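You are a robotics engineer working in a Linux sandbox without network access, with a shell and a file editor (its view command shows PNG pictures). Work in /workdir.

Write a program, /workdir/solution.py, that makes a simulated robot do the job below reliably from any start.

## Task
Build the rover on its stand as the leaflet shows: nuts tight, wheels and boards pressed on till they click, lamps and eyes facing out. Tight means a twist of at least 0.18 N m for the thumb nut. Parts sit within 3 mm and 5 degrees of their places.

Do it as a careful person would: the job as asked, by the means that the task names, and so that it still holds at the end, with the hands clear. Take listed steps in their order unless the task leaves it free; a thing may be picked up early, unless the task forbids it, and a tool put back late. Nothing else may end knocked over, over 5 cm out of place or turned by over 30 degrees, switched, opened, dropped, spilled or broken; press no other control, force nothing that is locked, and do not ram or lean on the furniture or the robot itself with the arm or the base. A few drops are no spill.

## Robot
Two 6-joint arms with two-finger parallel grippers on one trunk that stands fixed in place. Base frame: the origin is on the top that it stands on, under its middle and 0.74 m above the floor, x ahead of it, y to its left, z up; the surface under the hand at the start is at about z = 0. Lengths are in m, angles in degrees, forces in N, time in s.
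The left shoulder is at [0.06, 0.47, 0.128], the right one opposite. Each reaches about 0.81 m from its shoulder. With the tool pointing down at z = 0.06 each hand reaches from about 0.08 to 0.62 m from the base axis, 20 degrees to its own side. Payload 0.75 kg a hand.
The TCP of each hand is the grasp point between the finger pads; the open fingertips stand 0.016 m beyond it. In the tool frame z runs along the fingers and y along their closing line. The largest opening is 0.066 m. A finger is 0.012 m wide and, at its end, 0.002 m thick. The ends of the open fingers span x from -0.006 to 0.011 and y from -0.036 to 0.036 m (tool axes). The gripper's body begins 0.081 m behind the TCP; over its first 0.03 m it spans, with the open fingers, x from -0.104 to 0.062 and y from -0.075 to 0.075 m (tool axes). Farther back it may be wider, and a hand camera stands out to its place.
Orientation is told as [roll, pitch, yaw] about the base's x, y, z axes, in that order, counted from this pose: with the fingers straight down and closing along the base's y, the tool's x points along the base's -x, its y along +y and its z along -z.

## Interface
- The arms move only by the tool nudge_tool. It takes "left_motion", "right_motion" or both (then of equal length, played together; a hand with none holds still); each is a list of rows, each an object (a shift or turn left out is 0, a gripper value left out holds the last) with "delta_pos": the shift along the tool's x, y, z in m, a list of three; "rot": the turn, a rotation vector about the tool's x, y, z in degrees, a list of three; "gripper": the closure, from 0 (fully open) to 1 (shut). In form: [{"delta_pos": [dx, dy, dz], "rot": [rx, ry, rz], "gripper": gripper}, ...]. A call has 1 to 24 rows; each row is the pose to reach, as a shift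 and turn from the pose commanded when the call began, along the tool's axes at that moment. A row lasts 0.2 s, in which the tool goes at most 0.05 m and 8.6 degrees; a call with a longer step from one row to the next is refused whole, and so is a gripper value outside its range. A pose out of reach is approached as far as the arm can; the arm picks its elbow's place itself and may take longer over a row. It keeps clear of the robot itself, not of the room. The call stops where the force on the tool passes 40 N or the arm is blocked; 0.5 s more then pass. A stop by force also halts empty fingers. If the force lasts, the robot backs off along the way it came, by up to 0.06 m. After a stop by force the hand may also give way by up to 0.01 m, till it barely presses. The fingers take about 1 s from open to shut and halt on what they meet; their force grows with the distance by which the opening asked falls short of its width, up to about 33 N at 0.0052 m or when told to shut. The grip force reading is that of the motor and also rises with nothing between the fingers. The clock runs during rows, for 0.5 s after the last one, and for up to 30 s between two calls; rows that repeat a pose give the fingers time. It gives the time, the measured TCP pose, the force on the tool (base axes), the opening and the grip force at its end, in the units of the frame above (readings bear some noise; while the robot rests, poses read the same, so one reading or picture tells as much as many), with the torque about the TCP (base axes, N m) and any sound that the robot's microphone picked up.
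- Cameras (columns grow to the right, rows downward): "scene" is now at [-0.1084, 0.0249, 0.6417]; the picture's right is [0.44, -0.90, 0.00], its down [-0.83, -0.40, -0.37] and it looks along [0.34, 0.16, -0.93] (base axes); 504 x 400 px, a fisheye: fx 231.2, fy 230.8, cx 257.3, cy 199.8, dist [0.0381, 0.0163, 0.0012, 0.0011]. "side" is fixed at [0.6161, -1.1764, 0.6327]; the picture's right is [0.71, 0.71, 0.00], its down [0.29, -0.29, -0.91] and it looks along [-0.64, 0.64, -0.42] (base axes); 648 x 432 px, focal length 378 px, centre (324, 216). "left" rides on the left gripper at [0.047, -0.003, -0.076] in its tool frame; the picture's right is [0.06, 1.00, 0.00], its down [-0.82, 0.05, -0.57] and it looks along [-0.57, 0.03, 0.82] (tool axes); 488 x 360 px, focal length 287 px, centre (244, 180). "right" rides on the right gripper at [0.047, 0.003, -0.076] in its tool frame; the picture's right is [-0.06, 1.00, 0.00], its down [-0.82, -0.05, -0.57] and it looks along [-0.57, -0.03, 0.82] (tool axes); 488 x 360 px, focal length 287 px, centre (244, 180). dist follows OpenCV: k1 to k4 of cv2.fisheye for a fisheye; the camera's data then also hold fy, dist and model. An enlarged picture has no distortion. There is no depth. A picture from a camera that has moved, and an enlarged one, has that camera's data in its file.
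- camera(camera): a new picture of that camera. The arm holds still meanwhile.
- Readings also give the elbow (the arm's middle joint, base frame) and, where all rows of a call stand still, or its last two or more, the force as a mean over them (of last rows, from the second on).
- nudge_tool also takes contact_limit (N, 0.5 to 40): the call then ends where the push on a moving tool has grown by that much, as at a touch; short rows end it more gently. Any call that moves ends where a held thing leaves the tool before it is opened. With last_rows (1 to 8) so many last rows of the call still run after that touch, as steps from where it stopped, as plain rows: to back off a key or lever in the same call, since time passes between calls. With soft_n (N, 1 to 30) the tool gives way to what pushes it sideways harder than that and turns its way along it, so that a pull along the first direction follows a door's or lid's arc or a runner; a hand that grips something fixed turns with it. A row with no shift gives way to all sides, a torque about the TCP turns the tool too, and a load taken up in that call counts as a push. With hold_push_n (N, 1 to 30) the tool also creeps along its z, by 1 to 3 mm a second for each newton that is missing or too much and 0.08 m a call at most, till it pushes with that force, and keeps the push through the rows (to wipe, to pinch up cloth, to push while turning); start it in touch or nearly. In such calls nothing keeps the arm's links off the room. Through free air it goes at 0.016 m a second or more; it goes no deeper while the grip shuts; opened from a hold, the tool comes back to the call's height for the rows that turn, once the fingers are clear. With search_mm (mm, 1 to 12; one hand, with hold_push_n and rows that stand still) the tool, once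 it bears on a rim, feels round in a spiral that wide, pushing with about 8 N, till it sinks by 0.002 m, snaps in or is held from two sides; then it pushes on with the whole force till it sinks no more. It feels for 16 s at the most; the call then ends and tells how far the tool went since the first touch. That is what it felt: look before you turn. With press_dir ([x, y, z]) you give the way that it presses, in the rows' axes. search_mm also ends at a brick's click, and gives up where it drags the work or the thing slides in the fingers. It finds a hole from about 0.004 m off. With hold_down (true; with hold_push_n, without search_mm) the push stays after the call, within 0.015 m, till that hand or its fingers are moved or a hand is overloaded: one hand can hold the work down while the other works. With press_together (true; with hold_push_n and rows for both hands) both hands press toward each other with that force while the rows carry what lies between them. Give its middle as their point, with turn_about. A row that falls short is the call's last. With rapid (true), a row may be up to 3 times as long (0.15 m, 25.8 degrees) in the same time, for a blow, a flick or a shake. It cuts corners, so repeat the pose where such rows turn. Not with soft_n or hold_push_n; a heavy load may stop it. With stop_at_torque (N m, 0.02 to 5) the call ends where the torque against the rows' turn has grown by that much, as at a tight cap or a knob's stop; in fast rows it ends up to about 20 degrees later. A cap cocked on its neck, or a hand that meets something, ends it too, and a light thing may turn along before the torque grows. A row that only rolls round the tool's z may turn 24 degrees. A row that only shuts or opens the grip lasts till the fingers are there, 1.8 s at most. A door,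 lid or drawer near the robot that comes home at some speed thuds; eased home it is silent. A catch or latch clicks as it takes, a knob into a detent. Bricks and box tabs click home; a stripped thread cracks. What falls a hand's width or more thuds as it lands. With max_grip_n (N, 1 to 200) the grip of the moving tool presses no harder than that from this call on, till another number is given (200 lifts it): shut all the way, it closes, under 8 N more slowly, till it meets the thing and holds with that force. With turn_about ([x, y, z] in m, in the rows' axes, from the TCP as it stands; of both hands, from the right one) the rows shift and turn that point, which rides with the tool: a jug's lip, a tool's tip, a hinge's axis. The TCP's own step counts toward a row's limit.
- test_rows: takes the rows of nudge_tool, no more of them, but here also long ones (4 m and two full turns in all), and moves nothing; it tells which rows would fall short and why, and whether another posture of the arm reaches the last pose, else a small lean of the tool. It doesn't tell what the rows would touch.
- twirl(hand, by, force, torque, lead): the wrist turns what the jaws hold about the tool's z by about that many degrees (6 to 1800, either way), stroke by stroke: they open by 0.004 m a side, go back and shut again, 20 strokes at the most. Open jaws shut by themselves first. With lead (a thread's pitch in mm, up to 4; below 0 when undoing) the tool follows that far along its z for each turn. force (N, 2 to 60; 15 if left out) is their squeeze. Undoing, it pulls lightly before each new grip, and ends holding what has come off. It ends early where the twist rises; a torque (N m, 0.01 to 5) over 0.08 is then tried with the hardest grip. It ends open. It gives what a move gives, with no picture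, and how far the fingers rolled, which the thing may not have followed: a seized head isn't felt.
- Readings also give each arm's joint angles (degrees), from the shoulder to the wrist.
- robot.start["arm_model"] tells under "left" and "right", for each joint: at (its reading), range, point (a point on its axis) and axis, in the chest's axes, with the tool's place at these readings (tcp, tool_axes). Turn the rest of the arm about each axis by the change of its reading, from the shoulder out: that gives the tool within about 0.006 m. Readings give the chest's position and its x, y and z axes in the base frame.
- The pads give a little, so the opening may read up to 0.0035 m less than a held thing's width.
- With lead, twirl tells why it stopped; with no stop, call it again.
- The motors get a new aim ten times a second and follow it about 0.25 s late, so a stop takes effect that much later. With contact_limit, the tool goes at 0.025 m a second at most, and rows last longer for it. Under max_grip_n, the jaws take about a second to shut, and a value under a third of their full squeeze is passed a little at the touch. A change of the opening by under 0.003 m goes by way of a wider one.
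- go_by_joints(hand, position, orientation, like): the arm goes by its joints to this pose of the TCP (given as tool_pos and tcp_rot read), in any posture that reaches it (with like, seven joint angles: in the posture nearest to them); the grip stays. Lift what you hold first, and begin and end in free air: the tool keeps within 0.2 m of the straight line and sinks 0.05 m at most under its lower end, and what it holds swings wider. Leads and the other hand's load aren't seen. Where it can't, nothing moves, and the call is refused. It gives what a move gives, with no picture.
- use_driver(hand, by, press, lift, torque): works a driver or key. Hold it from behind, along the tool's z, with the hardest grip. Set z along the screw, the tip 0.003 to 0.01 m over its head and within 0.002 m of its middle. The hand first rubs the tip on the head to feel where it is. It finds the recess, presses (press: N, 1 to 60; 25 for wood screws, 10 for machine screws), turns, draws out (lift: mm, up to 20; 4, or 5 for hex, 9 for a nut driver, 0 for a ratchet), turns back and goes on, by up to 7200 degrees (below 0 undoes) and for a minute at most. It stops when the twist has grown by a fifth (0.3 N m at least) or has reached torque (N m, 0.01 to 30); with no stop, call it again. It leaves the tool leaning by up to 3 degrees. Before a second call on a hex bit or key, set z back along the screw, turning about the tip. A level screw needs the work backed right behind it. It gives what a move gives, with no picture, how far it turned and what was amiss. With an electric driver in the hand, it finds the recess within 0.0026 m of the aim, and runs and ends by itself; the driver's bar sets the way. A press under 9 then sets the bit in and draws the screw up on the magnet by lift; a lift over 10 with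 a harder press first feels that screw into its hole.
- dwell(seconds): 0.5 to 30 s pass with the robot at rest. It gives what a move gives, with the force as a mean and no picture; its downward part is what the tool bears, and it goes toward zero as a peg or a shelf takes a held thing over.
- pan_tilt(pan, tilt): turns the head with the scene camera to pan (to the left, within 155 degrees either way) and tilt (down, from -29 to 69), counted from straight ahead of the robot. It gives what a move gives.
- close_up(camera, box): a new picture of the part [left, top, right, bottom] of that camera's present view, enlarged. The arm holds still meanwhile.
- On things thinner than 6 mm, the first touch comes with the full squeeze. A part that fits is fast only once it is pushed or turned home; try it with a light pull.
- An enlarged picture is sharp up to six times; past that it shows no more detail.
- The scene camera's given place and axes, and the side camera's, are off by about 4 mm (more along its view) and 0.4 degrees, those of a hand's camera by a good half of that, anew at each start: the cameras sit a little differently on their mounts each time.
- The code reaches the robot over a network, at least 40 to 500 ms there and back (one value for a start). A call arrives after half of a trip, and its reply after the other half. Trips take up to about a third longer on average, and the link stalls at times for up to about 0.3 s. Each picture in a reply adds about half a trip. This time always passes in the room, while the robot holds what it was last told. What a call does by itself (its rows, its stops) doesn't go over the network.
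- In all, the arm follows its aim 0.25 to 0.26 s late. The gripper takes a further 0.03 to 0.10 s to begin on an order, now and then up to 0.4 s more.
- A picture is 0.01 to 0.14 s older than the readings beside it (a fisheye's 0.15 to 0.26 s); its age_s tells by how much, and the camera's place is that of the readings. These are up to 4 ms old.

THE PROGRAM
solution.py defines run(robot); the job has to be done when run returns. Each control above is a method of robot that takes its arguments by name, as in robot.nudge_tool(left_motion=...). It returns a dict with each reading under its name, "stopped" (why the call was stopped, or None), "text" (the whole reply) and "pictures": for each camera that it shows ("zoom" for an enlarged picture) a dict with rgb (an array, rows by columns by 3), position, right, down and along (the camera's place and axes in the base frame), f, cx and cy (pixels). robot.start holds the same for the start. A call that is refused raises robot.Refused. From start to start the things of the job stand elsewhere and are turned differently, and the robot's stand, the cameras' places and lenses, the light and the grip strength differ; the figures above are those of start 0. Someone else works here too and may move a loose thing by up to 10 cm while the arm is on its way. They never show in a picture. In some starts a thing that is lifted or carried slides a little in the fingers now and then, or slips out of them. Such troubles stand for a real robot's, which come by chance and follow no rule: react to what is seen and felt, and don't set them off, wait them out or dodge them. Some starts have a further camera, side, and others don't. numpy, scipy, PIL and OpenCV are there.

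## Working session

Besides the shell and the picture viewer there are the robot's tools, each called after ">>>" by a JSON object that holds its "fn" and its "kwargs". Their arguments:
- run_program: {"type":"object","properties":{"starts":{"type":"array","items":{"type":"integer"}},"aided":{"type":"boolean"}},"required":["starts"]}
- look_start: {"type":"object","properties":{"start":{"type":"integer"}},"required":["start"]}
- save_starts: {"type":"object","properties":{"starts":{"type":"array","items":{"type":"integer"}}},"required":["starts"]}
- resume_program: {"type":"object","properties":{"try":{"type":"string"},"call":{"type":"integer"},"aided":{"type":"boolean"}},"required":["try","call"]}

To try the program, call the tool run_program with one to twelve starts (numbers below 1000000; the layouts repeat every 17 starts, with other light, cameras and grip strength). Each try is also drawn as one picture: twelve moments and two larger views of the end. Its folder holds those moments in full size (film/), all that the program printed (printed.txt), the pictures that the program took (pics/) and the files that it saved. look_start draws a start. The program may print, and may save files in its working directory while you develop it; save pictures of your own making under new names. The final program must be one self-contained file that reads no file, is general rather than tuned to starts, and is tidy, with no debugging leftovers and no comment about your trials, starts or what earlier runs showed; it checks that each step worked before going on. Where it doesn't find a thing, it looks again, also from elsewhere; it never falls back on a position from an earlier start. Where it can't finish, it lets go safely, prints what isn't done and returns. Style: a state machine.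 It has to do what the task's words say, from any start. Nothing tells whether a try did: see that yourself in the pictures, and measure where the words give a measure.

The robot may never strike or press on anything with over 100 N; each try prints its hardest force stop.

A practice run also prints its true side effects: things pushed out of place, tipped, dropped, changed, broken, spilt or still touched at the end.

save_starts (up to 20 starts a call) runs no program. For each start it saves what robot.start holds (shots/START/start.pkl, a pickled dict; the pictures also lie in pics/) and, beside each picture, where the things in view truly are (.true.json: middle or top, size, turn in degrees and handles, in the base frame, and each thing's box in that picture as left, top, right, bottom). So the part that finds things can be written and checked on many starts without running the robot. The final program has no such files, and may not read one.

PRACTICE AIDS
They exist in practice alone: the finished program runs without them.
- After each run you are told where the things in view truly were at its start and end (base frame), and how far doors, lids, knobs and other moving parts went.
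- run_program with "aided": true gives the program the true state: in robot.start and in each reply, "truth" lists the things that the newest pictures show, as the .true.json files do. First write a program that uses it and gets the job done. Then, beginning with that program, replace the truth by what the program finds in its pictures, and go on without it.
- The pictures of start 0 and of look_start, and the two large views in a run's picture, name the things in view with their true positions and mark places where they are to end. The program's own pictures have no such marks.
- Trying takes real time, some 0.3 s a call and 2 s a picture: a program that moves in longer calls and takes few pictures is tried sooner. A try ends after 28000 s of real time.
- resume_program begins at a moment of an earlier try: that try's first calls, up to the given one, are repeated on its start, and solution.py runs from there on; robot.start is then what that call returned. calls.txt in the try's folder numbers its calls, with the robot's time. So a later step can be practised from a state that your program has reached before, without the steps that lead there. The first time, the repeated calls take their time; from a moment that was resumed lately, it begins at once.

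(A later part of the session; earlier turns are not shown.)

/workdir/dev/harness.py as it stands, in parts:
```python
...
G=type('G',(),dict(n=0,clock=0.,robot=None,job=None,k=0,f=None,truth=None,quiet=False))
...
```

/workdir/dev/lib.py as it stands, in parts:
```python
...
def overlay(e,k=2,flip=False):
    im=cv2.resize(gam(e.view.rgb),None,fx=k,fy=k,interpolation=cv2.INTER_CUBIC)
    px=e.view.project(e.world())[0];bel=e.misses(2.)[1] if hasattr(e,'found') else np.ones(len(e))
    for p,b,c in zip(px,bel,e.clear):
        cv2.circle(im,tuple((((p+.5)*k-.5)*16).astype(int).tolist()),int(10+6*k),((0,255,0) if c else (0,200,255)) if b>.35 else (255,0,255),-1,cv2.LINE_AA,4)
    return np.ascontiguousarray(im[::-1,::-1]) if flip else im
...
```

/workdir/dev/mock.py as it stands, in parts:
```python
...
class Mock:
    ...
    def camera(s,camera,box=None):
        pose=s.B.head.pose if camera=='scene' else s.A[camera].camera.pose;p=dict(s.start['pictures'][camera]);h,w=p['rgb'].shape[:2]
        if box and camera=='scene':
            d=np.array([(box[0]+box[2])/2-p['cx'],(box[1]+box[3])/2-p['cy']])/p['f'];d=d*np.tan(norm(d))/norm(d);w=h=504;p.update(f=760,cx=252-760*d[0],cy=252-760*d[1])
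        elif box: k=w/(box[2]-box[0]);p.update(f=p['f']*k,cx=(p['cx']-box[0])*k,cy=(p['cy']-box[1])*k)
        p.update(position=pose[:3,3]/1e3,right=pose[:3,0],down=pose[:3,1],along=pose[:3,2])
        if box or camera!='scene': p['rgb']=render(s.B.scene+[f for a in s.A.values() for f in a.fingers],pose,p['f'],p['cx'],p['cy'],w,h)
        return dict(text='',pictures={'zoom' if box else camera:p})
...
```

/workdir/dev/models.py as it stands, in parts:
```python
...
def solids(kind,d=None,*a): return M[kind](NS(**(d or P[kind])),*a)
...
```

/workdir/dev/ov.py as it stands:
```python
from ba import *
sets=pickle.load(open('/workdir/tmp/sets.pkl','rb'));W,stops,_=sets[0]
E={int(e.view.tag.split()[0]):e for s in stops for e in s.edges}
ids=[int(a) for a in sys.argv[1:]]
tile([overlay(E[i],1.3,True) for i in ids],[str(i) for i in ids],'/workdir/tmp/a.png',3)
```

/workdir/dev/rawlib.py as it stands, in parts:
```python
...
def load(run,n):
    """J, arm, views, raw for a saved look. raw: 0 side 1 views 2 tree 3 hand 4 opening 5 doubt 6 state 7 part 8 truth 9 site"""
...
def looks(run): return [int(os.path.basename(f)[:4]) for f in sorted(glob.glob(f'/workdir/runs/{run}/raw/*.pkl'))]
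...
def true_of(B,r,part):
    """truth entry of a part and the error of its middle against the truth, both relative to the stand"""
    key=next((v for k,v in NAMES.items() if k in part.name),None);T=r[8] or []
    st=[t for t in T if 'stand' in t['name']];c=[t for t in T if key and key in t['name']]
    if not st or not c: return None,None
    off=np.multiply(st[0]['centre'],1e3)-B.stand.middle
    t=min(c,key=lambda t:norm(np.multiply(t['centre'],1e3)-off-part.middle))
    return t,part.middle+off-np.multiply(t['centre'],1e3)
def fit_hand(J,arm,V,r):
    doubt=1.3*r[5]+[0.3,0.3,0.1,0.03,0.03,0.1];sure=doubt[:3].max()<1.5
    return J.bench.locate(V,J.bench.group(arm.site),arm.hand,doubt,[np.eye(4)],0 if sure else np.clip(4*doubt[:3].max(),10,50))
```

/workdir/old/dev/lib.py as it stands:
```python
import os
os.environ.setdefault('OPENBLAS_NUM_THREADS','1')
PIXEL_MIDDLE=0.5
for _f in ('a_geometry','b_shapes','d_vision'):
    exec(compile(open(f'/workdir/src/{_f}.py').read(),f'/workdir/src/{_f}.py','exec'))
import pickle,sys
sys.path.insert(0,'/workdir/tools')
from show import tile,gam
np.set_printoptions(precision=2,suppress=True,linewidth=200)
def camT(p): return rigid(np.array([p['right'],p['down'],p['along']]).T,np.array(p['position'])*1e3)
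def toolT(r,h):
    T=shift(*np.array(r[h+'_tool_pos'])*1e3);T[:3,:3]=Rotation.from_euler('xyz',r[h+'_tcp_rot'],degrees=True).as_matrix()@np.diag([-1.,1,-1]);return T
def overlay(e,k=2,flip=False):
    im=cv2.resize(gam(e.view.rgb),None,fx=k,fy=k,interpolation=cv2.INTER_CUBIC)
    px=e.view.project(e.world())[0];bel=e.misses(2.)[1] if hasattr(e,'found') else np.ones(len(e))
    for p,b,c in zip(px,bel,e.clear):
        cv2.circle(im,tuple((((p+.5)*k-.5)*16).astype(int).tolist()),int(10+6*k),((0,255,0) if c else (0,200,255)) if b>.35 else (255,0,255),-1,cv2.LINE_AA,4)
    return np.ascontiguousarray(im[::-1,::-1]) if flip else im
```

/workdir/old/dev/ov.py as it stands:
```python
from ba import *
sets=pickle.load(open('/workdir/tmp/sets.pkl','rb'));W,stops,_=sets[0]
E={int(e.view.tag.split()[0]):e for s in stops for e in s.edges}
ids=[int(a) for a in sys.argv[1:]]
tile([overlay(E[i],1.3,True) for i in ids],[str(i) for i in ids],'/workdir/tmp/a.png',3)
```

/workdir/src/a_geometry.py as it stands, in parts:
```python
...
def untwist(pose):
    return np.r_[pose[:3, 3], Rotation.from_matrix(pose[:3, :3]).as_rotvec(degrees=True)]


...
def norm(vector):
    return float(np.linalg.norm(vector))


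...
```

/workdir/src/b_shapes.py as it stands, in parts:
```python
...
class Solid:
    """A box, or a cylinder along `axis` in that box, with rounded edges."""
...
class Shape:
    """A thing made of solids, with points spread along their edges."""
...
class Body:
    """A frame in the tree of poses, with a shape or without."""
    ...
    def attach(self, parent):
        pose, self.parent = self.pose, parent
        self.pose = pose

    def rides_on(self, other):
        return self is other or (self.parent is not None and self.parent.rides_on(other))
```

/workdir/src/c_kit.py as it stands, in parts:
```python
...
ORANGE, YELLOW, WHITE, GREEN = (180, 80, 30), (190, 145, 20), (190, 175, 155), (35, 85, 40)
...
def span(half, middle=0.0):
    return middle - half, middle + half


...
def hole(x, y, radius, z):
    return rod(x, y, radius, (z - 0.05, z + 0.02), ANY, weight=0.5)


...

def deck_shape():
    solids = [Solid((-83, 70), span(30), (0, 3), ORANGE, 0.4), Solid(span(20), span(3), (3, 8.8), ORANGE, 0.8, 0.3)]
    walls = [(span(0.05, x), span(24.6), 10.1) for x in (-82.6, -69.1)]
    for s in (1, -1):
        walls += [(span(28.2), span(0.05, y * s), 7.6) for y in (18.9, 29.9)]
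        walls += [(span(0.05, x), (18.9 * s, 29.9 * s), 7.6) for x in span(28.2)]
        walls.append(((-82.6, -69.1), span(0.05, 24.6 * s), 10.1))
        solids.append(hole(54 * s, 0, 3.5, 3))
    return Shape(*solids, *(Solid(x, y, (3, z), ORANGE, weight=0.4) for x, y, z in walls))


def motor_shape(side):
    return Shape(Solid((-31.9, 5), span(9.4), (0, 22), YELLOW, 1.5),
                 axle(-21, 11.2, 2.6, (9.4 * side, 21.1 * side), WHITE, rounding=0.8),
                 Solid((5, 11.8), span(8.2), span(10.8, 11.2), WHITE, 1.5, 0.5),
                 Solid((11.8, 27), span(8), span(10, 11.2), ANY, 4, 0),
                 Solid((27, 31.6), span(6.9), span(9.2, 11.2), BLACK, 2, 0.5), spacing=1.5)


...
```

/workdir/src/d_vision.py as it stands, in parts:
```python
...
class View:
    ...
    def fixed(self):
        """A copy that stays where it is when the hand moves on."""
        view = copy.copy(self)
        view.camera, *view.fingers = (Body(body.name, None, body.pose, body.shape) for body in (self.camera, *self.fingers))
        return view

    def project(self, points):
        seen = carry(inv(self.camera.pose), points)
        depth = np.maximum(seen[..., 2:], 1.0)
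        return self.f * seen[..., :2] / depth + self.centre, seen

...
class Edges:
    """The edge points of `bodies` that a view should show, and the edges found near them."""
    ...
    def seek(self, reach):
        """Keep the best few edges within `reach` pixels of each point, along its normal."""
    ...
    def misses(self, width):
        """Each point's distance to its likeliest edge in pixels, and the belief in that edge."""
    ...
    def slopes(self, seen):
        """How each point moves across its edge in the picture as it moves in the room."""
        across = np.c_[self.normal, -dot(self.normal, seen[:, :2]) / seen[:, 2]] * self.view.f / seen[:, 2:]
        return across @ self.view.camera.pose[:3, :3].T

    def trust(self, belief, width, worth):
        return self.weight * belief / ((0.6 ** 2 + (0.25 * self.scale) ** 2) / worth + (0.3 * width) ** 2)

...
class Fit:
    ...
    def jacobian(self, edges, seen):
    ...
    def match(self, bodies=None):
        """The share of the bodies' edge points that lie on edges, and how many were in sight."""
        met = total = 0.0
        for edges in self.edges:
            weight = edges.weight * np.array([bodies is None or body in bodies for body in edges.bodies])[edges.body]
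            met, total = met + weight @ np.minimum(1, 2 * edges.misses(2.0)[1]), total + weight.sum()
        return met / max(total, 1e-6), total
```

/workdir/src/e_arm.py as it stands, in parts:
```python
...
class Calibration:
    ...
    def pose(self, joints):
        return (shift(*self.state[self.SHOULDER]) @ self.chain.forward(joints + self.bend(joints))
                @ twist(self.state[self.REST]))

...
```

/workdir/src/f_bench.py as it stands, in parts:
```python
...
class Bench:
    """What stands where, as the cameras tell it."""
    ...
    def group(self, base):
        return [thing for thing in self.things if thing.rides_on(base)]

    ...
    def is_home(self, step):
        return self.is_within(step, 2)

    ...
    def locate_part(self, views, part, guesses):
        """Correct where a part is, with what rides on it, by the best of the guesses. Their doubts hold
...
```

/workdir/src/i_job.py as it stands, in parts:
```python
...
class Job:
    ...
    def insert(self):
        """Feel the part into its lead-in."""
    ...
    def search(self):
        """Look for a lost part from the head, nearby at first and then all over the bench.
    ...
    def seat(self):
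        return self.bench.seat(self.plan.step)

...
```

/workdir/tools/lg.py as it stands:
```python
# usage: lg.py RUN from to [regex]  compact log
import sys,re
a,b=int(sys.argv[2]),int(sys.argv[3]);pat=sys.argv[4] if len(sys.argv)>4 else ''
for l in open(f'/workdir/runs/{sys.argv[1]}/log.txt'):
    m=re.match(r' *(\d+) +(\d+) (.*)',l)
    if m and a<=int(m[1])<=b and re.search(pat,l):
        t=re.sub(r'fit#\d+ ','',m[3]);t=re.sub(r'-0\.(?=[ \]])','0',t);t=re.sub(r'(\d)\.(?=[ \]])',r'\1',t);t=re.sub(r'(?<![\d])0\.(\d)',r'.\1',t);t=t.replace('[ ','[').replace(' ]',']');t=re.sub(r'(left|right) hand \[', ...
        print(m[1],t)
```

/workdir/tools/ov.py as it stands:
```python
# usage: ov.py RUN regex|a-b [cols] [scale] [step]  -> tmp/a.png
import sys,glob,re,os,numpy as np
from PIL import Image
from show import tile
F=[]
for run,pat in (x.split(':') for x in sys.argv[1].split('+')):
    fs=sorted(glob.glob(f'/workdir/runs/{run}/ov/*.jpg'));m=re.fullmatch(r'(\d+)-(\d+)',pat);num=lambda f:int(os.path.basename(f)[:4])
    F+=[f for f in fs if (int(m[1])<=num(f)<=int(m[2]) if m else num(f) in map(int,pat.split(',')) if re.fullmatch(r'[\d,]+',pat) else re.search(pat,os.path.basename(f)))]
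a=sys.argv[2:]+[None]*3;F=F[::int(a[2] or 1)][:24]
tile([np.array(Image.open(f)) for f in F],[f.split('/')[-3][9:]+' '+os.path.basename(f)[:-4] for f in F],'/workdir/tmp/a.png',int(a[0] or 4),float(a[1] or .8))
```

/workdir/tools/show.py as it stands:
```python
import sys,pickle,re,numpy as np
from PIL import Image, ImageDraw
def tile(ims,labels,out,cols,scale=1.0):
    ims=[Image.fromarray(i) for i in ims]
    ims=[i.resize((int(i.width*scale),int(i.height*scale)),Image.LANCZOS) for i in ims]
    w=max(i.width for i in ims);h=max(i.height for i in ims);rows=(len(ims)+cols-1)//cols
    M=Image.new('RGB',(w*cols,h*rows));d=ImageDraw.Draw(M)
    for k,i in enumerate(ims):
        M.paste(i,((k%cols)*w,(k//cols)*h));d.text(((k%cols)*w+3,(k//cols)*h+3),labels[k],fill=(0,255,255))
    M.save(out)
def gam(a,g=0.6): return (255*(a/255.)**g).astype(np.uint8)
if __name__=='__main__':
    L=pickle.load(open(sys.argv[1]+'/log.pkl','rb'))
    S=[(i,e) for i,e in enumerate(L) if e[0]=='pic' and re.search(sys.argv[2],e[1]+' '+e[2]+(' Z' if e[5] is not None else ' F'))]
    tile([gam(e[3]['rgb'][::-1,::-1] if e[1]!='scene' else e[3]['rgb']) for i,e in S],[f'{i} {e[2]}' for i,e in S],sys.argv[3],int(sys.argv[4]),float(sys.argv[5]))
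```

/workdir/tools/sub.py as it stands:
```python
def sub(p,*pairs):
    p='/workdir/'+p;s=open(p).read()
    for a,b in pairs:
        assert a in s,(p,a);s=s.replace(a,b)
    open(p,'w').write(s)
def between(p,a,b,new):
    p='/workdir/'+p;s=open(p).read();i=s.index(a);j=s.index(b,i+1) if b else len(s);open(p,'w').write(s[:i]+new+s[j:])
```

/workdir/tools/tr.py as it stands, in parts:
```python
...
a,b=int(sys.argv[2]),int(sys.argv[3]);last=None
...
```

```bash
cd /workdir && cat tools/l.sh tools/tr.py; sh tools/l.sh 023_start4 1120 1190 zzz 170
```

```text
# usage: l.sh RUN from to [grep -v pattern] [width]
python3 /workdir/tools/lg.py $1 $2 $3 | sed -E 's/ \| seat / s/; s/ hold / h/; s/^([0-9]+) (pads|middle) \[[^]]*\] m (.*[sh]\[)/\1 m \3/; s/nudge_tool //' | grep -v -E "${4:-^[0-9]+ H\[}" | cut -c1-${5:-110}
# usage: tr.py RUN from to regex : truth at the looks
import sys,pickle,glob,re,os,numpy as np
a,b=int(sys.argv[2]),int(sys.argv[3]);last=None
for f in sorted(glob.glob(f'/workdir/runs/{sys.argv[1]}/raw/*.pkl')):
    n=int(os.path.basename(f)[:4])
    if a<=n<=b:
        r=pickle.load(open(f,'rb'))
        s='; '.join(f"{t['name'].split()[-1] if len(sys.argv)<6 else t['name']} {' '.join('%g'%round(v*1e3,1) for v in t['centre'])} y{t['yaw']:g} t{t.get('tilt')}" for t in r[8] or [] if re.search(sys.argv[4],t['name']))
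        if s!=last: print(n,r[6],s)
        last=s
1120 H[-.4 .9 .8 -.2 .2 .1] m .77/237 
1120 m .82/166 h[.6 -.1 1.5 0 -.2 -.1]
1120 m .82/168 h[.6 0 1.8 .3 -.3 0]
1121 mv z28 [-1 .2 -.2 -.3 .1 -.2] F [1 1 -6]
1121 == bring right light bar 
1122 mv z54 [-.2 -1.3 .7 0 .2 -.3] F [0 1 5]
1123 H[-.4 .4 -.2 .1 -.2 -.1] m .87/13 
1124 mv z43 [-.2 -.5 1 -.1 -.1 .1] F [0 1 4]
1126 H[.5 -.1 -.2 0 0 0] m .93/11 
1126 m .59/185 s[.6 0 31.9 .1 0 0] h[.5 -.1 1.5 .1 -.1 -.2]
1126 m .60/176 s[.6 .1 31.1 .2 0 .1] h[.6 -.1 .6 .1 -.2 -.1]
1126 m .59/166 s[.7 .2 29.6 .3 0 0] h[.6 -.1 -.9 .1 -.3 -.2]
1126 m .53/143 s[.6 .1 26.3 .2 -.1 .1] h[.5 -.1 -4.2 .1 -.2 -.1]
1126 m .59/190 s[.6 -.1 33.2 0 -.1 .1] h[.4 -.1 2.8 .1 0 -.2]
1126 m .50/183 s[.6 0 37.3 .1 -.1 .1] h[.5 0 6.9 0 -.1 -.1]
1126 m .38/186 s[.6 .1 42.7 .1 -.1 0] h[.5 -.1 12.3 .1 -.1 -.2]
1126 m .61/187 s[.7 -.2 32.8 .2 .1 -.2] h[.2 -.2 2.4 .2 -.2 -.4]
1126 m .61/186 s[.7 -.2 32.8 .9 0 -.2] h[.2 -.2 2.4 .2 -.9 -.4]
1126 == insert right light bar 
1127 mv z25 [.5 .5 1 0 0 0] F [1 1 4]
1129 H[.3 -.3 -.1 0 0 .1] m .96/7 
1129 m .45/181 s[-.3 .7 13.9 .1 0 0] h[.5 -.1 1.5 .1 -.2 -.1]
1129 m .48/165 s[-.2 .8 12.9 .1 0 0] h[.6 -.2 .5 .1 -.2 -.2]
1129 m .48/165 s[-.2 .8 11.4 .2 0 0] h[.6 -.2 -1.1 .1 -.3 -.2]
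1129 m .48/153 s[-.1 .7 8.3 .1 0 -.1] h[.6 -.3 -4.1 .1 -.2 -.2]
1129 m .42/190 s[-.3 .6 15.3 0 0 .1] h[.4 -.1 2.9 .1 -.1 -.1]
1129 m .40/185 s[-.4 .7 19.4 .1 -.1 .1] h[.5 0 7 0 -.2 0]
1129 m .37/184 s[-.4 .7 24.4 .1 -.1 .1] h[.5 0 12 0 -.2 0]
1129 m .45/182 s[-.3 .5 14.6 .1 .1 -.2] h[.3 -.2 2.2 .2 -.2 -.4]
1129 m .45/182 s[-.2 .6 14.5 1.1 .1 -.2] h[.3 -.2 2.1 .2 -1.2 -.4]
1130 mv z21 [.3 -.1 .2 -.1 -.1 -.1] F [1 1 4]
1131 mv z14 [.3 .8 -1.1 0 -.1 -.1] F [0 1 4]
1134 H[-.1 -.2 .2 0 0 -.1] m 1.00/3 
1134 m .68/187 s[-1.7 .4 1.9 0 .3 -.1] h[.5 -.1 1.6 0 -.2 -.3]
1134 m .69/174 s[-1.7 .4 1.2 0 .3 -.1] h[.6 -.1 .9 .1 -.2 -.3]
1134 m .68/164 s[-1.6 .4 -.7 -.1 .3 -.3] h[.6 -.2 -1.1 .1 -.2 -.4]
1134 m .69/143 s[-1.6 .4 -3.2 -.1 .3 -.4] h[.6 -.3 -3.5 .1 -.2 -.5]
1134 m .65/192 s[-1.8 .4 4.5 0 .2 0] h[.5 0 4.2 0 -.2 -.2]
1134 m .63/191 s[-1.8 .4 7.1 0 .2 .1] h[.5 0 6.7 0 -.2 -.1]
1134 m .48/183 s[-1.9 .4 11.9 -.1 .2 .4] h[.5 .2 11.6 -.1 -.2 .2]
1134 m .68/191 s[-1.7 .1 3 0 .2 -.1] h[.3 -.1 2.7 0 -.2 -.3]
1134 == lower right light bar 
1135 mv z9 [.6 2.3 1.4 .3 0 -.2] F [1 2 15]
1138 H[.1 0 .1 0 0 0] m 1.00/2 
1138 m .69/188 s[-2.6 .4 -.4 0 .4 -.2] h[.6 -.1 1.6 0 -.2 -.3]
1138 m .70/165 s[-2.6 .4 -1.4 -.1 .4 -.2] h[.5 -.1 .7 .1 -.2 -.3]
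1138 m .72/149 s[-2.5 .4 -3.1 -.1 .4 -.4] h[.6 -.2 -1.1 .1 -.1 -.5]
1138 m .72/139 s[-2.4 .4 -5.5 -.1 .4 -.5] h[.6 -.3 -3.5 .1 -.1 -.6]
1138 m .69/192 s[-2.7 .4 1.9 -.1 .3 -.1] h[.5 0 3.9 0 -.2 -.2]
1138 m .64/191 s[-2.7 .5 5 0 .3 .1] h[.5 .1 7.1 -.1 -.2 0]
1138 m .54/183 s[-2.8 .4 9.3 -.1 .3 .3] h[.5 .2 11.3 -.1 -.1 .2]
1138 m .70/191 s[-2.6 .3 .7 -.1 .2 -.2] h[.4 -.1 2.8 -.1 -.2 -.3]
1138 == release right light bar 
1140 grip 13.3 -> 12.9 .0 went [.1 -.1 0 0 .1 .1]
1141 mv z36 [-.5 -1.2 -1.4 .1 -.1 -.3] F [0 1 -6]
1141 == inspect right light bar 
1143 mv z55 [0 -.5 -.1 .2 .1 0] F [0 -1 -5]
1145 H[-.1 -2.8 0 .2 -.1 0] m .85/196 
1146 mv z55 [.4 1 .3 .1 -.1 0] F [0 1 4]
1148 H[-.7 0 .2 .1 -.1 -.2] m .86/281 
1148 m .86/421 s[-.1 .1 0 0 0 -.1]
1148 m .86/420 s[0 .1 .3 .5 -.8 0]
1148 m .86/420 s[0 .1 .3 .5 -.8 0]
1148 == choose right light bar 
1150 == approach right light bar r yaw 90>-60 tilt 0 w 51.6 lower
1151 mv z55 [-.2 -.8 -.2 .1 0 0] F [1 1 4]
1153 H[-2.7 2.8 3.1 0 -.5 -.1] m .68/179 
1153 middle [.4 .1 0 0 0 0] m .66/164 
1153 middle [.4 .1 0 .1 0 .1] m .67/164 
1153 == take right light bar 
1154 mv z26 [-.3 -.2 .8 .1 0 .3] F [0 1 4]
1155 H[-.7 -.7 .1 .1 -.2 0] m .70/89 
1155 middle [-.2 .1 0 0 0 0] m .66/78 
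1156 mv z26 [-1.1 -.7 .5 -.1 .1 -.2] F [-2 -6 0]
1157 mv z26 [.2 .2 -.4 0 -.1 .2] F [-2 -5 1]
1158 mv z13 [0 -.6 -.2 0 -.1 .1] F [-1 1 4]
1159 grip 0 -> 50.7 31.7 went [-.3 0 -.3 0 0 0]
1161 H[.1 -.2 -.5 0 -.1 -.1] m .80/175 
1161 m .79/166 h[.2 .6 .8 .1 .4 0]
1161 m .81/177 h[.1 .5 1.1 .2 .3 .1]
1162 mv z28 [-.4 1.1 -2.2 -.1 0 -.1] F [0 0 -7]
1162 == bring right light bar 
1164 mv z129 [0 .6 -.4 0 -.1 -.2] F [0 2 4]
1165 H[.4 -.5 -.6 .1 .1 .1] m .86/393 
1166 mv z107 [0 .3 .9 .1 0 -.1] F [0 1 4]
1168 H[.2 0 -.3 -.1 -.1 -.1] m .83/848 
1168 m .76/132 s[-.2 -.3 28.6 0 0 -.1] h[.3 .6 1.1 0 .5 0]
1168 m .76/132 s[-.3 -.3 28.5 0 -.1 -.1] h[.3 .6 1 0 .5 0]
1168 m .76/132 s[-.3 -.4 28.3 0 -.2 -.1] h[.4 .6 .8 0 .6 0]
1168 m .44/145 s[-.3 -.3 22.6 -.1 .2 -.2] h[.2 .5 -4.9 .1 .3 0]
1168 m .77/137 s[-.2 -.2 28.8 -.1 0 -.1] h[.2 .5 1.2 0 .4 0]
1168 m .77/143 s[-.1 -.2 29 0 .1 -.1] h[.1 .5 1.4 0 .3 0]
1168 m .43/165 s[-.5 -.3 43.4 0 .5 -.2] h[.5 .5 15.9 0 0 0]
1168 m .93/152 s[.7 .3 30.8 0 .8 -.2] h[-.8 0 3.3 0 -.4 0]
1168 == insert right light bar 
1169 mv z86 [-.3 -.3 .5 -.3 -.2 0] F [0 1 4]
1171 H[.4 .1 -.3 -.1 -.1 0] m .85/795 
1171 m .63/179 s[0 .3 9.9 .3 .2 0] h[-.8 0 3.3 0 -.4 0]
1171 m .63/179 s[0 .3 9.9 .3 .1 0] h[-.8 0 3.2 0 -.3 0]
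1171 m .63/178 s[0 .3 9.8 .3 .1 0] h[-.8 0 3.1 0 -.3 0]
1171 m .62/178 s[-.1 .3 9.7 .3 0 0] h[-.7 0 3 0 -.2 0]
1171 m .63/179 s[0 .3 10 .3 .2 0] h[-.9 0 3.3 0 -.4 0]
1171 m .63/179 s[.1 .3 10.1 .3 .3 0] h[-.9 0 3.4 0 -.5 0]
1171 m .38/172 s[-.3 .3 25.1 .3 .7 .1] h[-.7 -.2 18.4 0 -.9 0]
1171 m .63/179 s[.1 .3 10 .1 .2 .1] h[-.9 0 3.3 .2 -.4 0]
1171 m .63/179 s[0 .3 10 .1 .2 .1] h[-.9 0 3.3 .2 -.4 0]
1172 mv z83 [1.1 1.1 .2 0 -.3 .1] F [0 2 3]
1173 mv z83 [.1 -.4 -2.1 -.1 .1 .1] F [4 11 0]
1174 mv z83 [.2 -.1 -.6 .1 -.1 .1] F [0 1 -5]
1175 mv z76 [-.2 -.2 .4 0 .1 0] F [0 1 7]
1178 H[0 -.1 -.3 -.1 -.1 .1] m .78/793 
1178 m .98/100 s[.3 .1 0 .1 -.3 -.1] h[-.8 0 3.3 0 -.3 0]
1178 == lower right light bar 
1178 == release right light bar 
1180 grip 58.6 -> 58.8 .1 went [-.1 .1 .1 0 0 0]
1181 mv z102 [0 -.4 .4 -.2 -.1 .1] F [0 1 -5]
1181 == inspect right light bar 
1183 mv z122 [-.2 -.1 -.2 .1 .1 -.1] F [1 1 -5]
1185 H[0 .4 0 0 .1 -.2] m .83/1224 
1186 mv z122 [1.6 .5 -.9 .1 -.1 -.1] F [1 1 4]
1188 H[.3 -.4 -.8 -.2 .1 0] m .82/1223 
1188 m .63/269 s[.4 -.1 0 0 0 0]
1188 m .62/296 s[-.2 .2 -.3 1.6 2 -.6]
1188 m .78/254 s[-4.8 .4 .7 1.1 16.9 0]
1188 !! trouble Trouble it sits askew
1188 == retreat right light bar 
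1190 grip 66.0 -> 65.9 .0 went [0 0 .1 0 0 -.1]
```

```bash
cd /workdir && python3 tools/tr.py 023_start4 1160 1200 'light bar' ; python3 tools/tr.py 023_start5 930 990 'light bar'; python3 tools/ov.py '023_start4:1161,1171,1178,1185+023_start5:938,945,952,955+023_start7:967,974,981,984' 4 .9; ls runs/023_start5/ov | grep -E '09[2-5]' | tr '\n' ' ' | sed 's/_left-light-bar//g; s/.jpg//g'
```

```text
1161 take bar 145 -16 80 y121 t0; bar 119 -239 12 y90 t0
1165 bring bar 145 -16 80 y121 t0; bar 169 -58 131 y-60 t1
1168 bring bar 145 -16 80 y121 t0; bar 169 -57 111 y-60 t1
1171 insert bar 145 -16 80 y121 t0; bar 169 -58 90 y-60 t0
1178 insert bar 145 -16 80 y121 t0; bar 169 -58 80 y-60 t0
1185 inspect bar 145 -16 80 y121 t0; bar 169 -57 80 y-60 t0
931 bring bar 204 46 106 y79 t0; bar 29 -315 13 y-179 t0
934 insert bar 204 46 90 y79 t0; bar 29 -315 13 y-179 t0
940 insert bar 203 47 82 y79 t1; bar 29 -315 13 y-179 t0
945 insert bar 203 47 81 y79 t1; bar 29 -315 13 y-179 t0
952 inspect bar 203 47 80 y79 t0; bar 29 -315 13 y-179 t0
972 take bar 204 47 80 y79 t0; bar 29 -315 13 y-179 t0
975 bring bar 203 42 132 y79 t21; bar 29 -315 13 y-179 t0
978 bring bar 203 42 109 y79 t21; bar 29 -315 13 y-179 t0
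981 insert bar 204 42 100 y79 t21; bar 29 -315 13 y-179 t0
0092_right-motor_insert 0095_right-motor_lower 0921_take 0924_take 0925_take 0928_bring 0930_bring 0931_bring 0933_insert 0934_insert 0939_insert 0940_insert 0944_insert 0945_insert 0951_inspect 0952_inspect 0954_inspect 0955_inspect 
```

View /workdir/tmp/a.png

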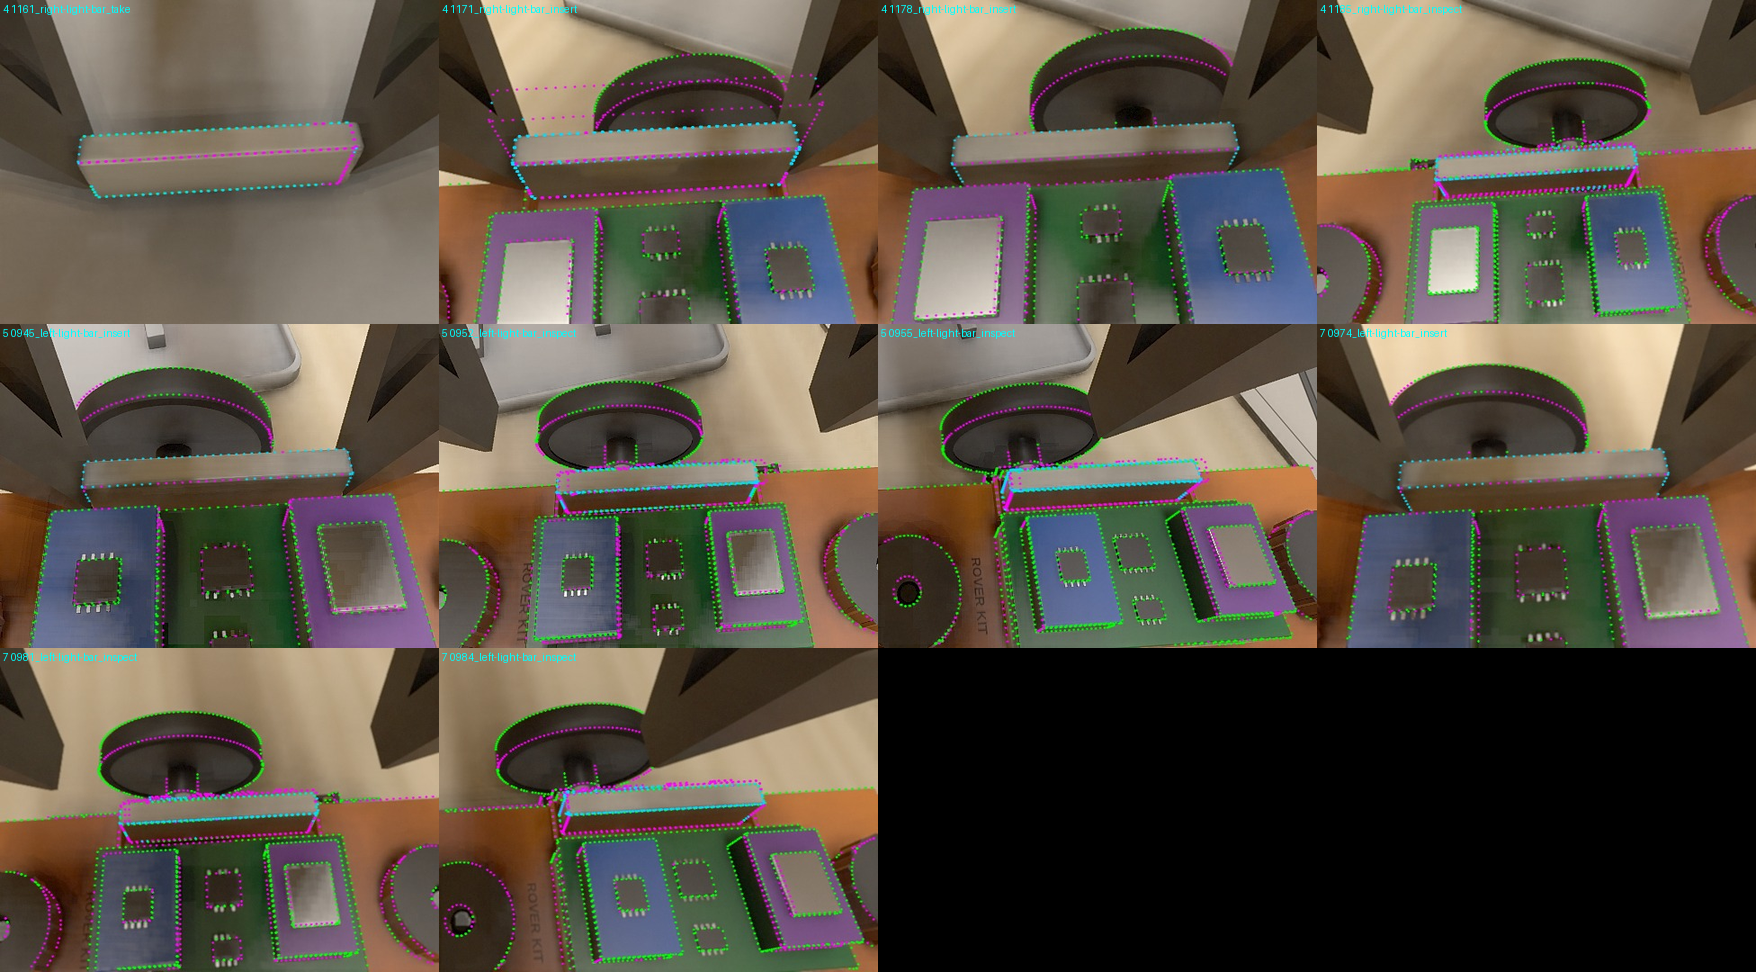

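```bash
cd /workdir && cat > tmp/f2.py <<'E'
import sys;sys.path.insert(0,'/workdir/dev')
from rawlib import *
ims=[];names=[]
for run,n,box in (('023_start5',955,(100,110,360,250)),('023_start7',984,(100,110,360,250)),('023_start4',1333,(110,40,370,320)),('023_start11',1295,(110,40,370,320))):
    J,arm,V,r=load(run,n);B=J.bench;P=B.named[r[7]];fit_hand(J,arm,V,r)
    e=Edges(V[1],[P,B.named['deck']],B.scene,4);e.seek(4)
    im=overlay(e,3,True);k=3
    ims.append(im[box[1]*k:box[3]*k,box[0]*k:box[2]*k]);names.append(f'{run} {n} {r[6]}')
im=np.vstack([np.hstack(ims[:2]),np.hstack(ims[2:])]);cv2.imwrite('tmp/a.png',im[:,:,::-1])
E
python3 tmp/f2.py; for x in "4 1333" "8 1623" "11 1295"; do set -- $x; sh tools/l.sh 023_start$1 $2 $2 | head -4;  python3 tools/tr.py 023_start$1 $(($2-3)) $2 'finder'; done
```

```text
1333 m .55/328 s[-.3 .5 0 0 0 .4]
1333 m .67/317 s[1.1 4.9 4 11.4 -2.6 -.7]
1333 m .66/317 s[1.1 4.9 4 11.4 -2.5 -.7]
1333 !! trouble Trouble it sits askew
1330 inspect finder 87 -74 89 y-60 t10
1623 m .65/306 s[-.1 .3 0 0 0 .1]
1623 m .77/344 s[1.6 -.5 .1 -3 -3.9 0]
1623 m .77/344 s[1.6 -.5 .1 -3 -3.9 0]
1623 !! trouble Trouble it sits askew
1620 inspect finder 119 -19 85 y-75 t0
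1295 m .66/300 s[.1 .7 0 0 0 0]
1295 m .77/335 s[1.5 -.9 .7 -4.2 -3.7 -.3]
1295 m .76/335 s[1.5 -.9 .8 -4.1 -3.7 -.3]
1295 !! trouble Trouble it sits askew
1292 inspect finder 86 -60 85 y-72 t0
```

View /workdir/tmp/a.png

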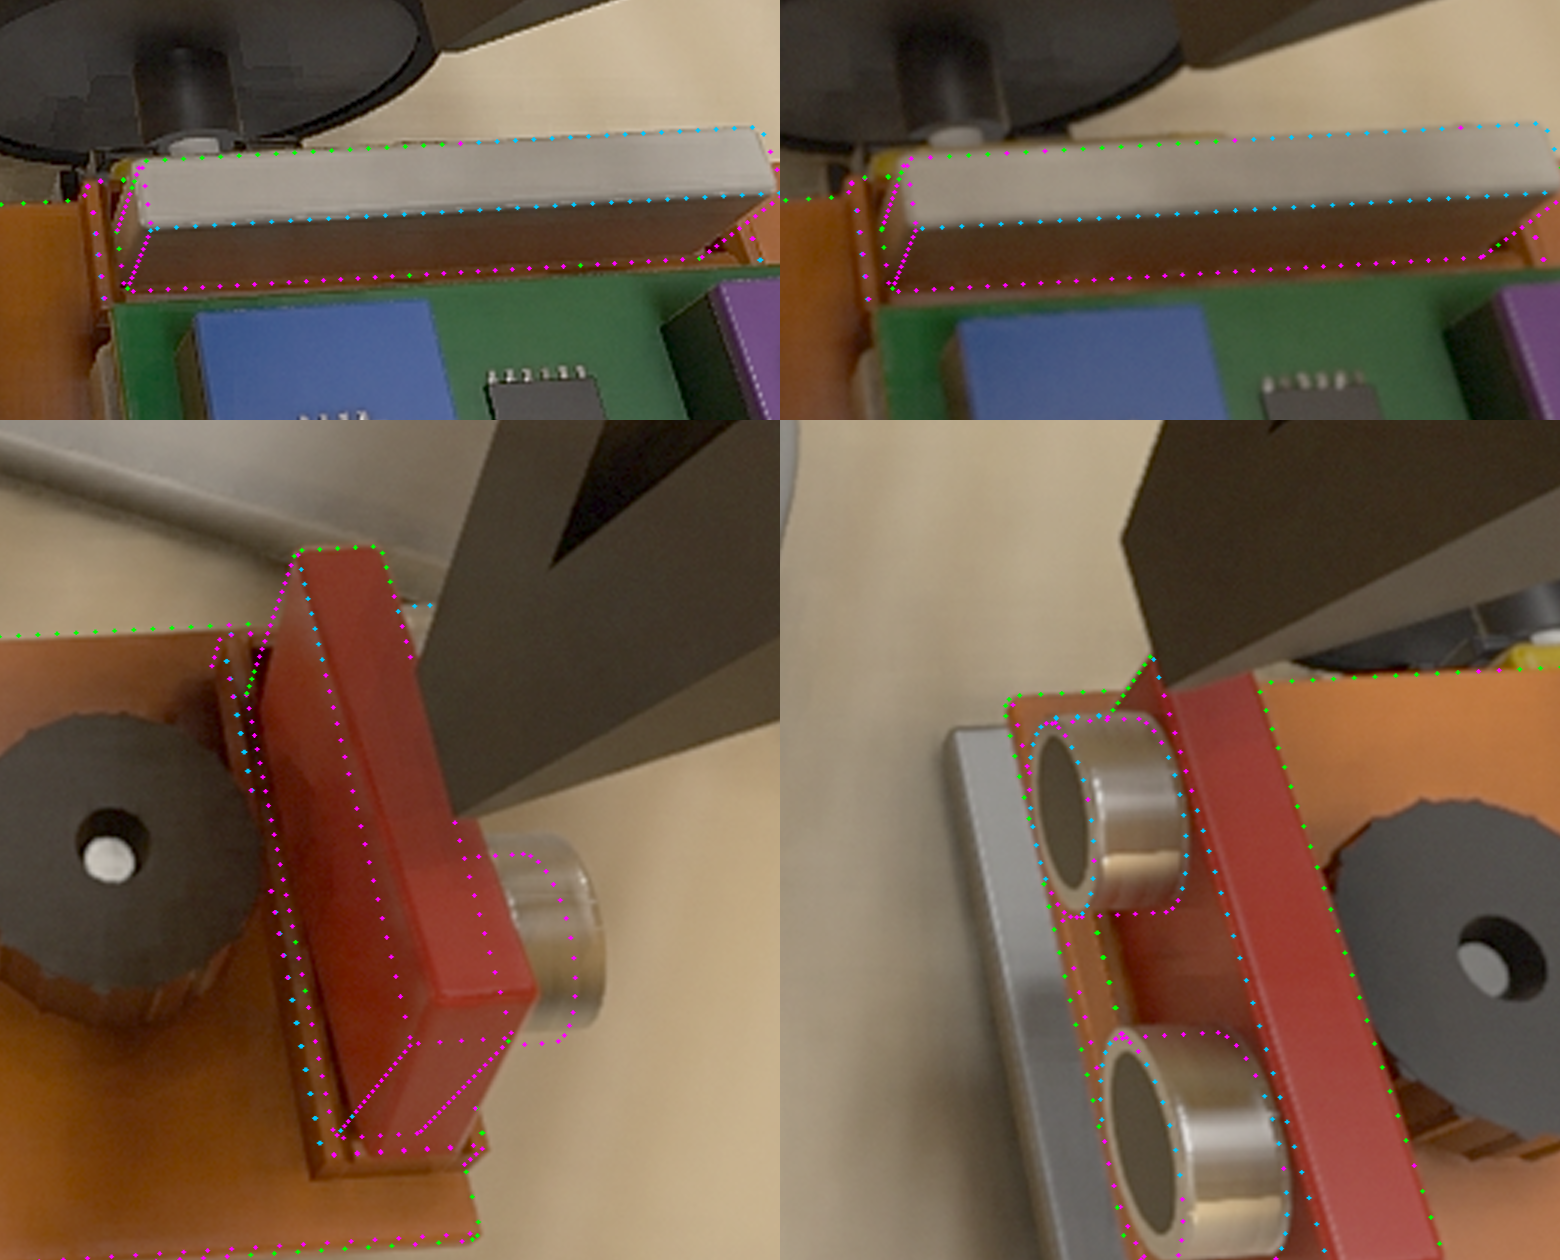

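```bash
cd /workdir && python3 - <<'E'
import sys;sys.path.insert(0,'tools')
from sub import *
between('src/c_kit.py','def deck_shape','def motor_shape','''def deck_shape():
    pockets = (span(28.2), (18.9, 29.9), 7.6), (span(28.2), (-29.9, -18.9), 7.6), ((-82.6, -69.1), span(24.6), 10.1)
    return Shape(Solid((-83, 70), span(30), (0, 3), ORANGE, 0.4), Solid(span(20), span(3), (3, 8.8), ORANGE, 0.8, 0.3),
                 hole(54, 0, 3.5, 3), hole(-54, 0, 3.5, 3), *(Solid(x, y, (3, z), ORANGE, weight=0.4) for x, y, z in pockets))


''')
E
cat > dev/ba3.py <<'E'
# bundle-adjusts solids' lo/hi over the two-view inspect looks and take looks. usage: ba3.py 'regex of parts' RUNGLOB
from rawlib import *
def key(b): return b.name if 'board' in b.name or 'tray' in b.name or 'motor' in b.name else b.name.split()[-1]
B0=Bench(None,[]);OFF={};N=0;SHP={}
for b in B0.things:
    if key(b) not in OFF: OFF[key(b)]=N;N+=6*len(b.shape.solids);SHP[key(b)]=b.shape
def events(run,state,pat):
    """(part, looks) for each stay in a state"""
    L=[(int(l[:4]),l[15:].strip()) for l in open(f'/workdir/runs/{run}/log.txt') if l[12:14]=='=='];K=looks(run)
    return [(a[1],[n for n in K if a[0]<n<=b[0]]) for a,b in zip(L,L[1:]) if re.match(state,a[1]) and re.search(pat,a[1])]
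def both(run,ns):
    V=[]
    for n in ns:
        J,arm,v,r=load(run,n);fit_hand(J,arm,v,r);V+=[x.fixed() for x in v]
        if n==ns[0]: r0=r
    return J,arm,V,r0
def acc(run):
    H=np.zeros((N,N));g=np.zeros(N);M=np.zeros((N//6,2))
    for name,ns in events(run,'inspect|take|review',sys.argv[1]+'|review'):
        if len(ns)<2: continue
        J,arm,V,r=both(run,ns);site=arm.site;G=J.bench.group(site);free={}
        for v in V:
            h=next((h for h in free if norm((h.pose-v.camera.pose)[:3,3])<1),None) or Body('h',None,v.camera.pose)
            free[h]=[.7,.7,.7,.3,.3,.3];v.camera.attach(h)
        for b in G:
            if b is not site: b.attach(site);free[b]=[.4,.4,.1,.2,.2,.7]
        f=Fit(V,G,J.bench.scene,free,(6,4));A=[];Bm=[];w=[];y=[]
        if r[7] and f.match([J.bench.named[r[7]]])[0]<.6: continue
        for e in f.edges:
            miss,bel,sn=e.misses(2.5);sl=e.slopes(sn);S=np.zeros((len(e),N))
            for i in range(len(e)):
                b=G[e.body[i]];o=b.shape.owner[e.index[i]];s=b.shape.solids[o];pl=np.clip((e.points[i]-s.lo)/(s.hi-s.lo),0,1) if b.shape.flank[e.index[i]] else b.shape.place[e.index[i]];l=sl[i]@b.pose[:3,:3];c=OFF[key(b)]+6*o
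                S[i,c:c+6]=np.r_[l*(1-pl),l*pl];M[c//6]+=e.weight[i]*np.array([min(1,2*bel[i]),1])
            A.append(f.jacobian(e,sn));Bm.append(S);w.append(e.trust(bel,1,.1));y.append(miss)
        A,S,w,y=np.vstack(A),np.vstack(Bm),np.concatenate(w),np.concatenate(y)
        gone=np.concatenate([untwist(inv(a)@b.local) for b,a in zip(f.free,f.first)])
        AA=np.linalg.inv(A.T@(A*w[:,None])+np.diag(f.stiffness));AS=A.T@(S*w[:,None])
        H+=S.T@(S*w[:,None])-AS.T@AA@AS;g+=S.T@(w*y)-AS.T@AA@(A.T@(w*y)-f.stiffness*gone)
    return H,g,M
def runs(pat): return sorted(os.path.basename(d) for d in glob.glob('/workdir/runs/'+pat))
if __name__=='__main__':
    from multiprocessing import Pool
    with Pool(2) as P: O=P.map(acc,runs(sys.argv[2]),1)
    H,g,M=(sum(o[i] for o in O) for i in range(3));C=np.linalg.inv(H+np.eye(N)/.4**2);d=C@g
    for k,sh in SHP.items():
        if not re.search(sys.argv[3],k): continue
        for i,s in enumerate(sh.solids):
            c=OFF[k]+6*i;v=np.r_[s.lo,s.hi];m=M[c//6]
            if m[1]>20 and (np.abs(d[c:c+6]).max()>.2 or m[0]/m[1]<.5): print(k,i,' '.join('%s %.1f%s..%.1f%s'%('xyz'[a],v[a],'%+.1f'%d[c+a] if abs(d[c+a])>.1 else '',v[a+3],'%+.1f'%d[c+a+3] if abs(d[c+a+3])>.1 else '') for a in range(3)),'m%.2f/%d'%(m[0]/m[1],m[1]))
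E
time python3 dev/ba3.py 'bar|finder|deck' '023_*' 'bar|finder|deck|nut'
```

```text
deck 0 x -83.0..70.0-0.3 y -30.0+0.1..30.0 z 0.0-0.5..3.0+0.1 m0.92/11703
deck 5 x -28.2-0.1..28.2 y -29.9..-18.9 z 3.0..7.6+0.3 m0.82/1019
nut 0 x -12.8..12.8+0.1 y -12.8-0.2..12.8 z 13.0-0.2..14.0-0.2 m0.86/5506
bar 0 x -3.0..3.0 y -25.8-0.1..25.8 z 0.0+0.3..17.0 m0.88/14302
bar 2 x -3.6..-3.0-0.3 y -20.4..-15.6 z 8.4..13.4+0.2 m0.94/660
bar 3 x -3.6..-3.0-0.3 y -8.4..-3.5 z 8.4..13.4+0.2 m0.93/628
bar 4 x -3.6..-3.0-0.3 y 3.5..8.4 z 8.4..13.4+0.2 m0.93/591
bar 5 x -3.6..-3.0-0.3 y 15.6..20.4 z 8.4..13.4+0.2 m0.94/622
real	0m40.856s
user	1m12.883s
sys	0m1.174s
```

```bash
cd /workdir && cat > tmp/i1.py <<'E'
import sys;sys.path.insert(0,'/workdir/dev')
from ba3 import *
def one(run):
    o=[]
    for name,ns in events(run,'inspect',sys.argv[1]):
        if len(ns)<2: continue
        J,arm,V,r=both(run,ns);B=J.bench;P=B.named[r[7]];step=next(s for s in LEAFLET if s.part==P.name)
        if not P.rides_on(B.stand): continue
        p0=P.pose;res=[]
        for g in PLACED:
            P.pose=p0;s=B.locate_part(V,P,[g])+g.handicap;res.append((s,untwist(inv(B.seat(step))@P.pose),B.is_home(step)))
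        P.pose=p0;t,e=true_of(B,r,P);alt=max(res[1:],key=itemgetter(0))
        o.append((P.name.split()[-1],res[0][0],alt[0]-res[0][0],f'{run[9:]}/{ns[0]} {P.name} u{res[0][0]:.2f} alt{alt[0]-res[0][0]:+.2f} {alt[1].round(1)} {"ok" if alt[2] else "ASKEW"} true {t and (round(t["centre"][2]*1e3),t["tilt"])}',alt[2]))
    return o
from multiprocessing import Pool
with Pool(2) as P: O=sum(P.map(one,runs(sys.argv[2]),1),[])
for k in sorted({o[0] for o in O}):
    a=np.array([o[1:3] for o in O if o[0]==k]);print(k,len(a),'u',np.percentile(a[:,0],[0,20,50]).round(2),'d',np.percentile(a[:,1],[50,80,100]).round(2))
for o in O:
    if o[2]>.08 or not o[4]: print(' '.join(o[3].split()))
E
time python3 tmp/i1.py '' '023_*'
```

```text
bar 26 u [0.34 0.82 0.9 ] d [0.   0.03 0.6 ]
battery 10 u [0.75 0.78 0.86] d [-0.01 -0.    0.09]
board 35 u [0.74 0.78 0.81] d [0.03 0.05 0.08]
chassis 10 u [0.84 0.85 0.87] d [-0.    0.    0.01]
computer 19 u [0.75 0.77 0.84] d [0.03 0.03 0.05]
deck 10 u [0.79 0.83 0.85] d [0.01 0.02 0.04]
finder 11 u [0.6  0.67 0.69] d [0.08 0.09 0.12]
motor 20 u [0.78 0.82 0.85] d [0.01 0.02 0.03]
nut 19 u [0.69 0.77 0.78] d [0.02 0.03 0.14]
spacer 20 u [0.84 0.92 0.94] d [0.01 0.04 0.09]
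wheel 28 u [0.85 0.91 0.94] d [0.   0.01 0.07]
1/416 battery u0.78 alt-0.04 [-0. 0.3 0.7 7.6 -0.4 -0.3] ASKEW true (49, 0)
10/1336 right light bar u0.34 alt+0.60 [-3.1 -1.1 4.4 -0.2 30.9 -3. ] ASKEW true (84, 32)
10/1382 right light bar u0.79 alt-0.01 [-71.4 -38.3 -72.2 -3.4 5.4 70.5] ASKEW true (9, 0)
10/1420 right light bar u0.89 alt+0.04 [-1.3 0.9 -1.6 1.3 3.9 -0.4] ASKEW true (80, 0)
11/1292 range finder u0.77 alt+0.08 [ 1.8 0.8 0. 0.1 -4. 0.3] ASKEW true (85, 0)
12/392 battery u0.75 alt+0.09 [-0.1 3.5 0.3 2. -0.6 0.1] ASKEW true (49, 0)
12/648 rear nut u0.69 alt+0.09 [ 0.8 -0.5 1.5 0. -2.3 -0. ] ok true (79, 0)
12/1692 range finder u0.77 alt+0.12 [ 2.1 1.2 -0.8 3.4 -3.8 1.3] ASKEW true (85, 0)
16/762 front nut u0.69 alt+0.14 [-0.8 -0.1 1.9 -0.1 0.9 1.3] ok true (79, 0)
16/1093 range finder u0.68 alt+0.06 [ 3. -0.5 0.3 -1.7 -6.4 1.2] ASKEW true (85, 0)
4/1266 right light bar u0.64 alt+0.08 [-7.1 0.7 1.4 10.6 -1. -0.3] ASKEW true (80, 0)
4/1330 range finder u0.60 alt+0.10 [ 1.1 4.6 4. 10.6 -2.8 -0.4] ASKEW true (89, 10)
7/269 rear spacer u0.87 alt+0.09 [ 0.4 -0.2 1. -0.3 -0.7 -1.3] ok true (51, 0)
7/981 left light bar u0.80 alt+0.02 [-5.6 0.3 0.3 -0. 16.7 -0.2] ASKEW true (80, 0)
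8/1620 range finder u0.72 alt+0.09 [ 1.7 0.4 -0.3 -0.3 -3.8 0.3] ok true (85, 0)
8/1664 range finder u0.68 alt+0.09 [ 0.5 0.3 -0.2 0.2 -1.4 0.2] ok true (85, 0)
9/358 battery u0.79 alt-0.08 [ 0.1 -1. 1.4 -8.5 -0.5 -0.6] ASKEW true (49, 0)
9/1172 range finder u0.66 alt+0.09 [ 2.2 2.1 0.2 3.7 -5.2 1.8] ASKEW true (85, 0)
real	1m30.534s
user	2m48.264s
sys	0m1.642s
```

```bash
cd /workdir && cat > tmp/f3.py <<'E'
import sys;sys.path.insert(0,'/workdir/dev')
from ba3 import *
ims=[];names=[]
for run,n in (('023_start12',1692),('023_start9',1172),('023_start4',1330)):
    J,arm,V,r=both(run,[n,n+3]);B=J.bench;P=B.named[r[7]];p0=P.pose
    for g in PLACED[:2]:
        P.pose=p0;s=B.locate_part(V,P,[g])+g.handicap
        for v in V[1::2]:
            e=Edges(v,[P],B.scene,5);e.seek(3);im=overlay(e,2,False);c=(v.project(P.middle)[0]*2).astype(int);x=np.clip(c[0]-200,0,im.shape[1]-400)
            ims.append(np.ascontiguousarray(im[:,x:x+400][::-1,::-1]));names.append(f'{run[9:]} {n} {s:.2f}')
tile(ims,names,'tmp/a.png',6,.75)
E
python3 tmp/f3.py
```

```text
(no output)
```

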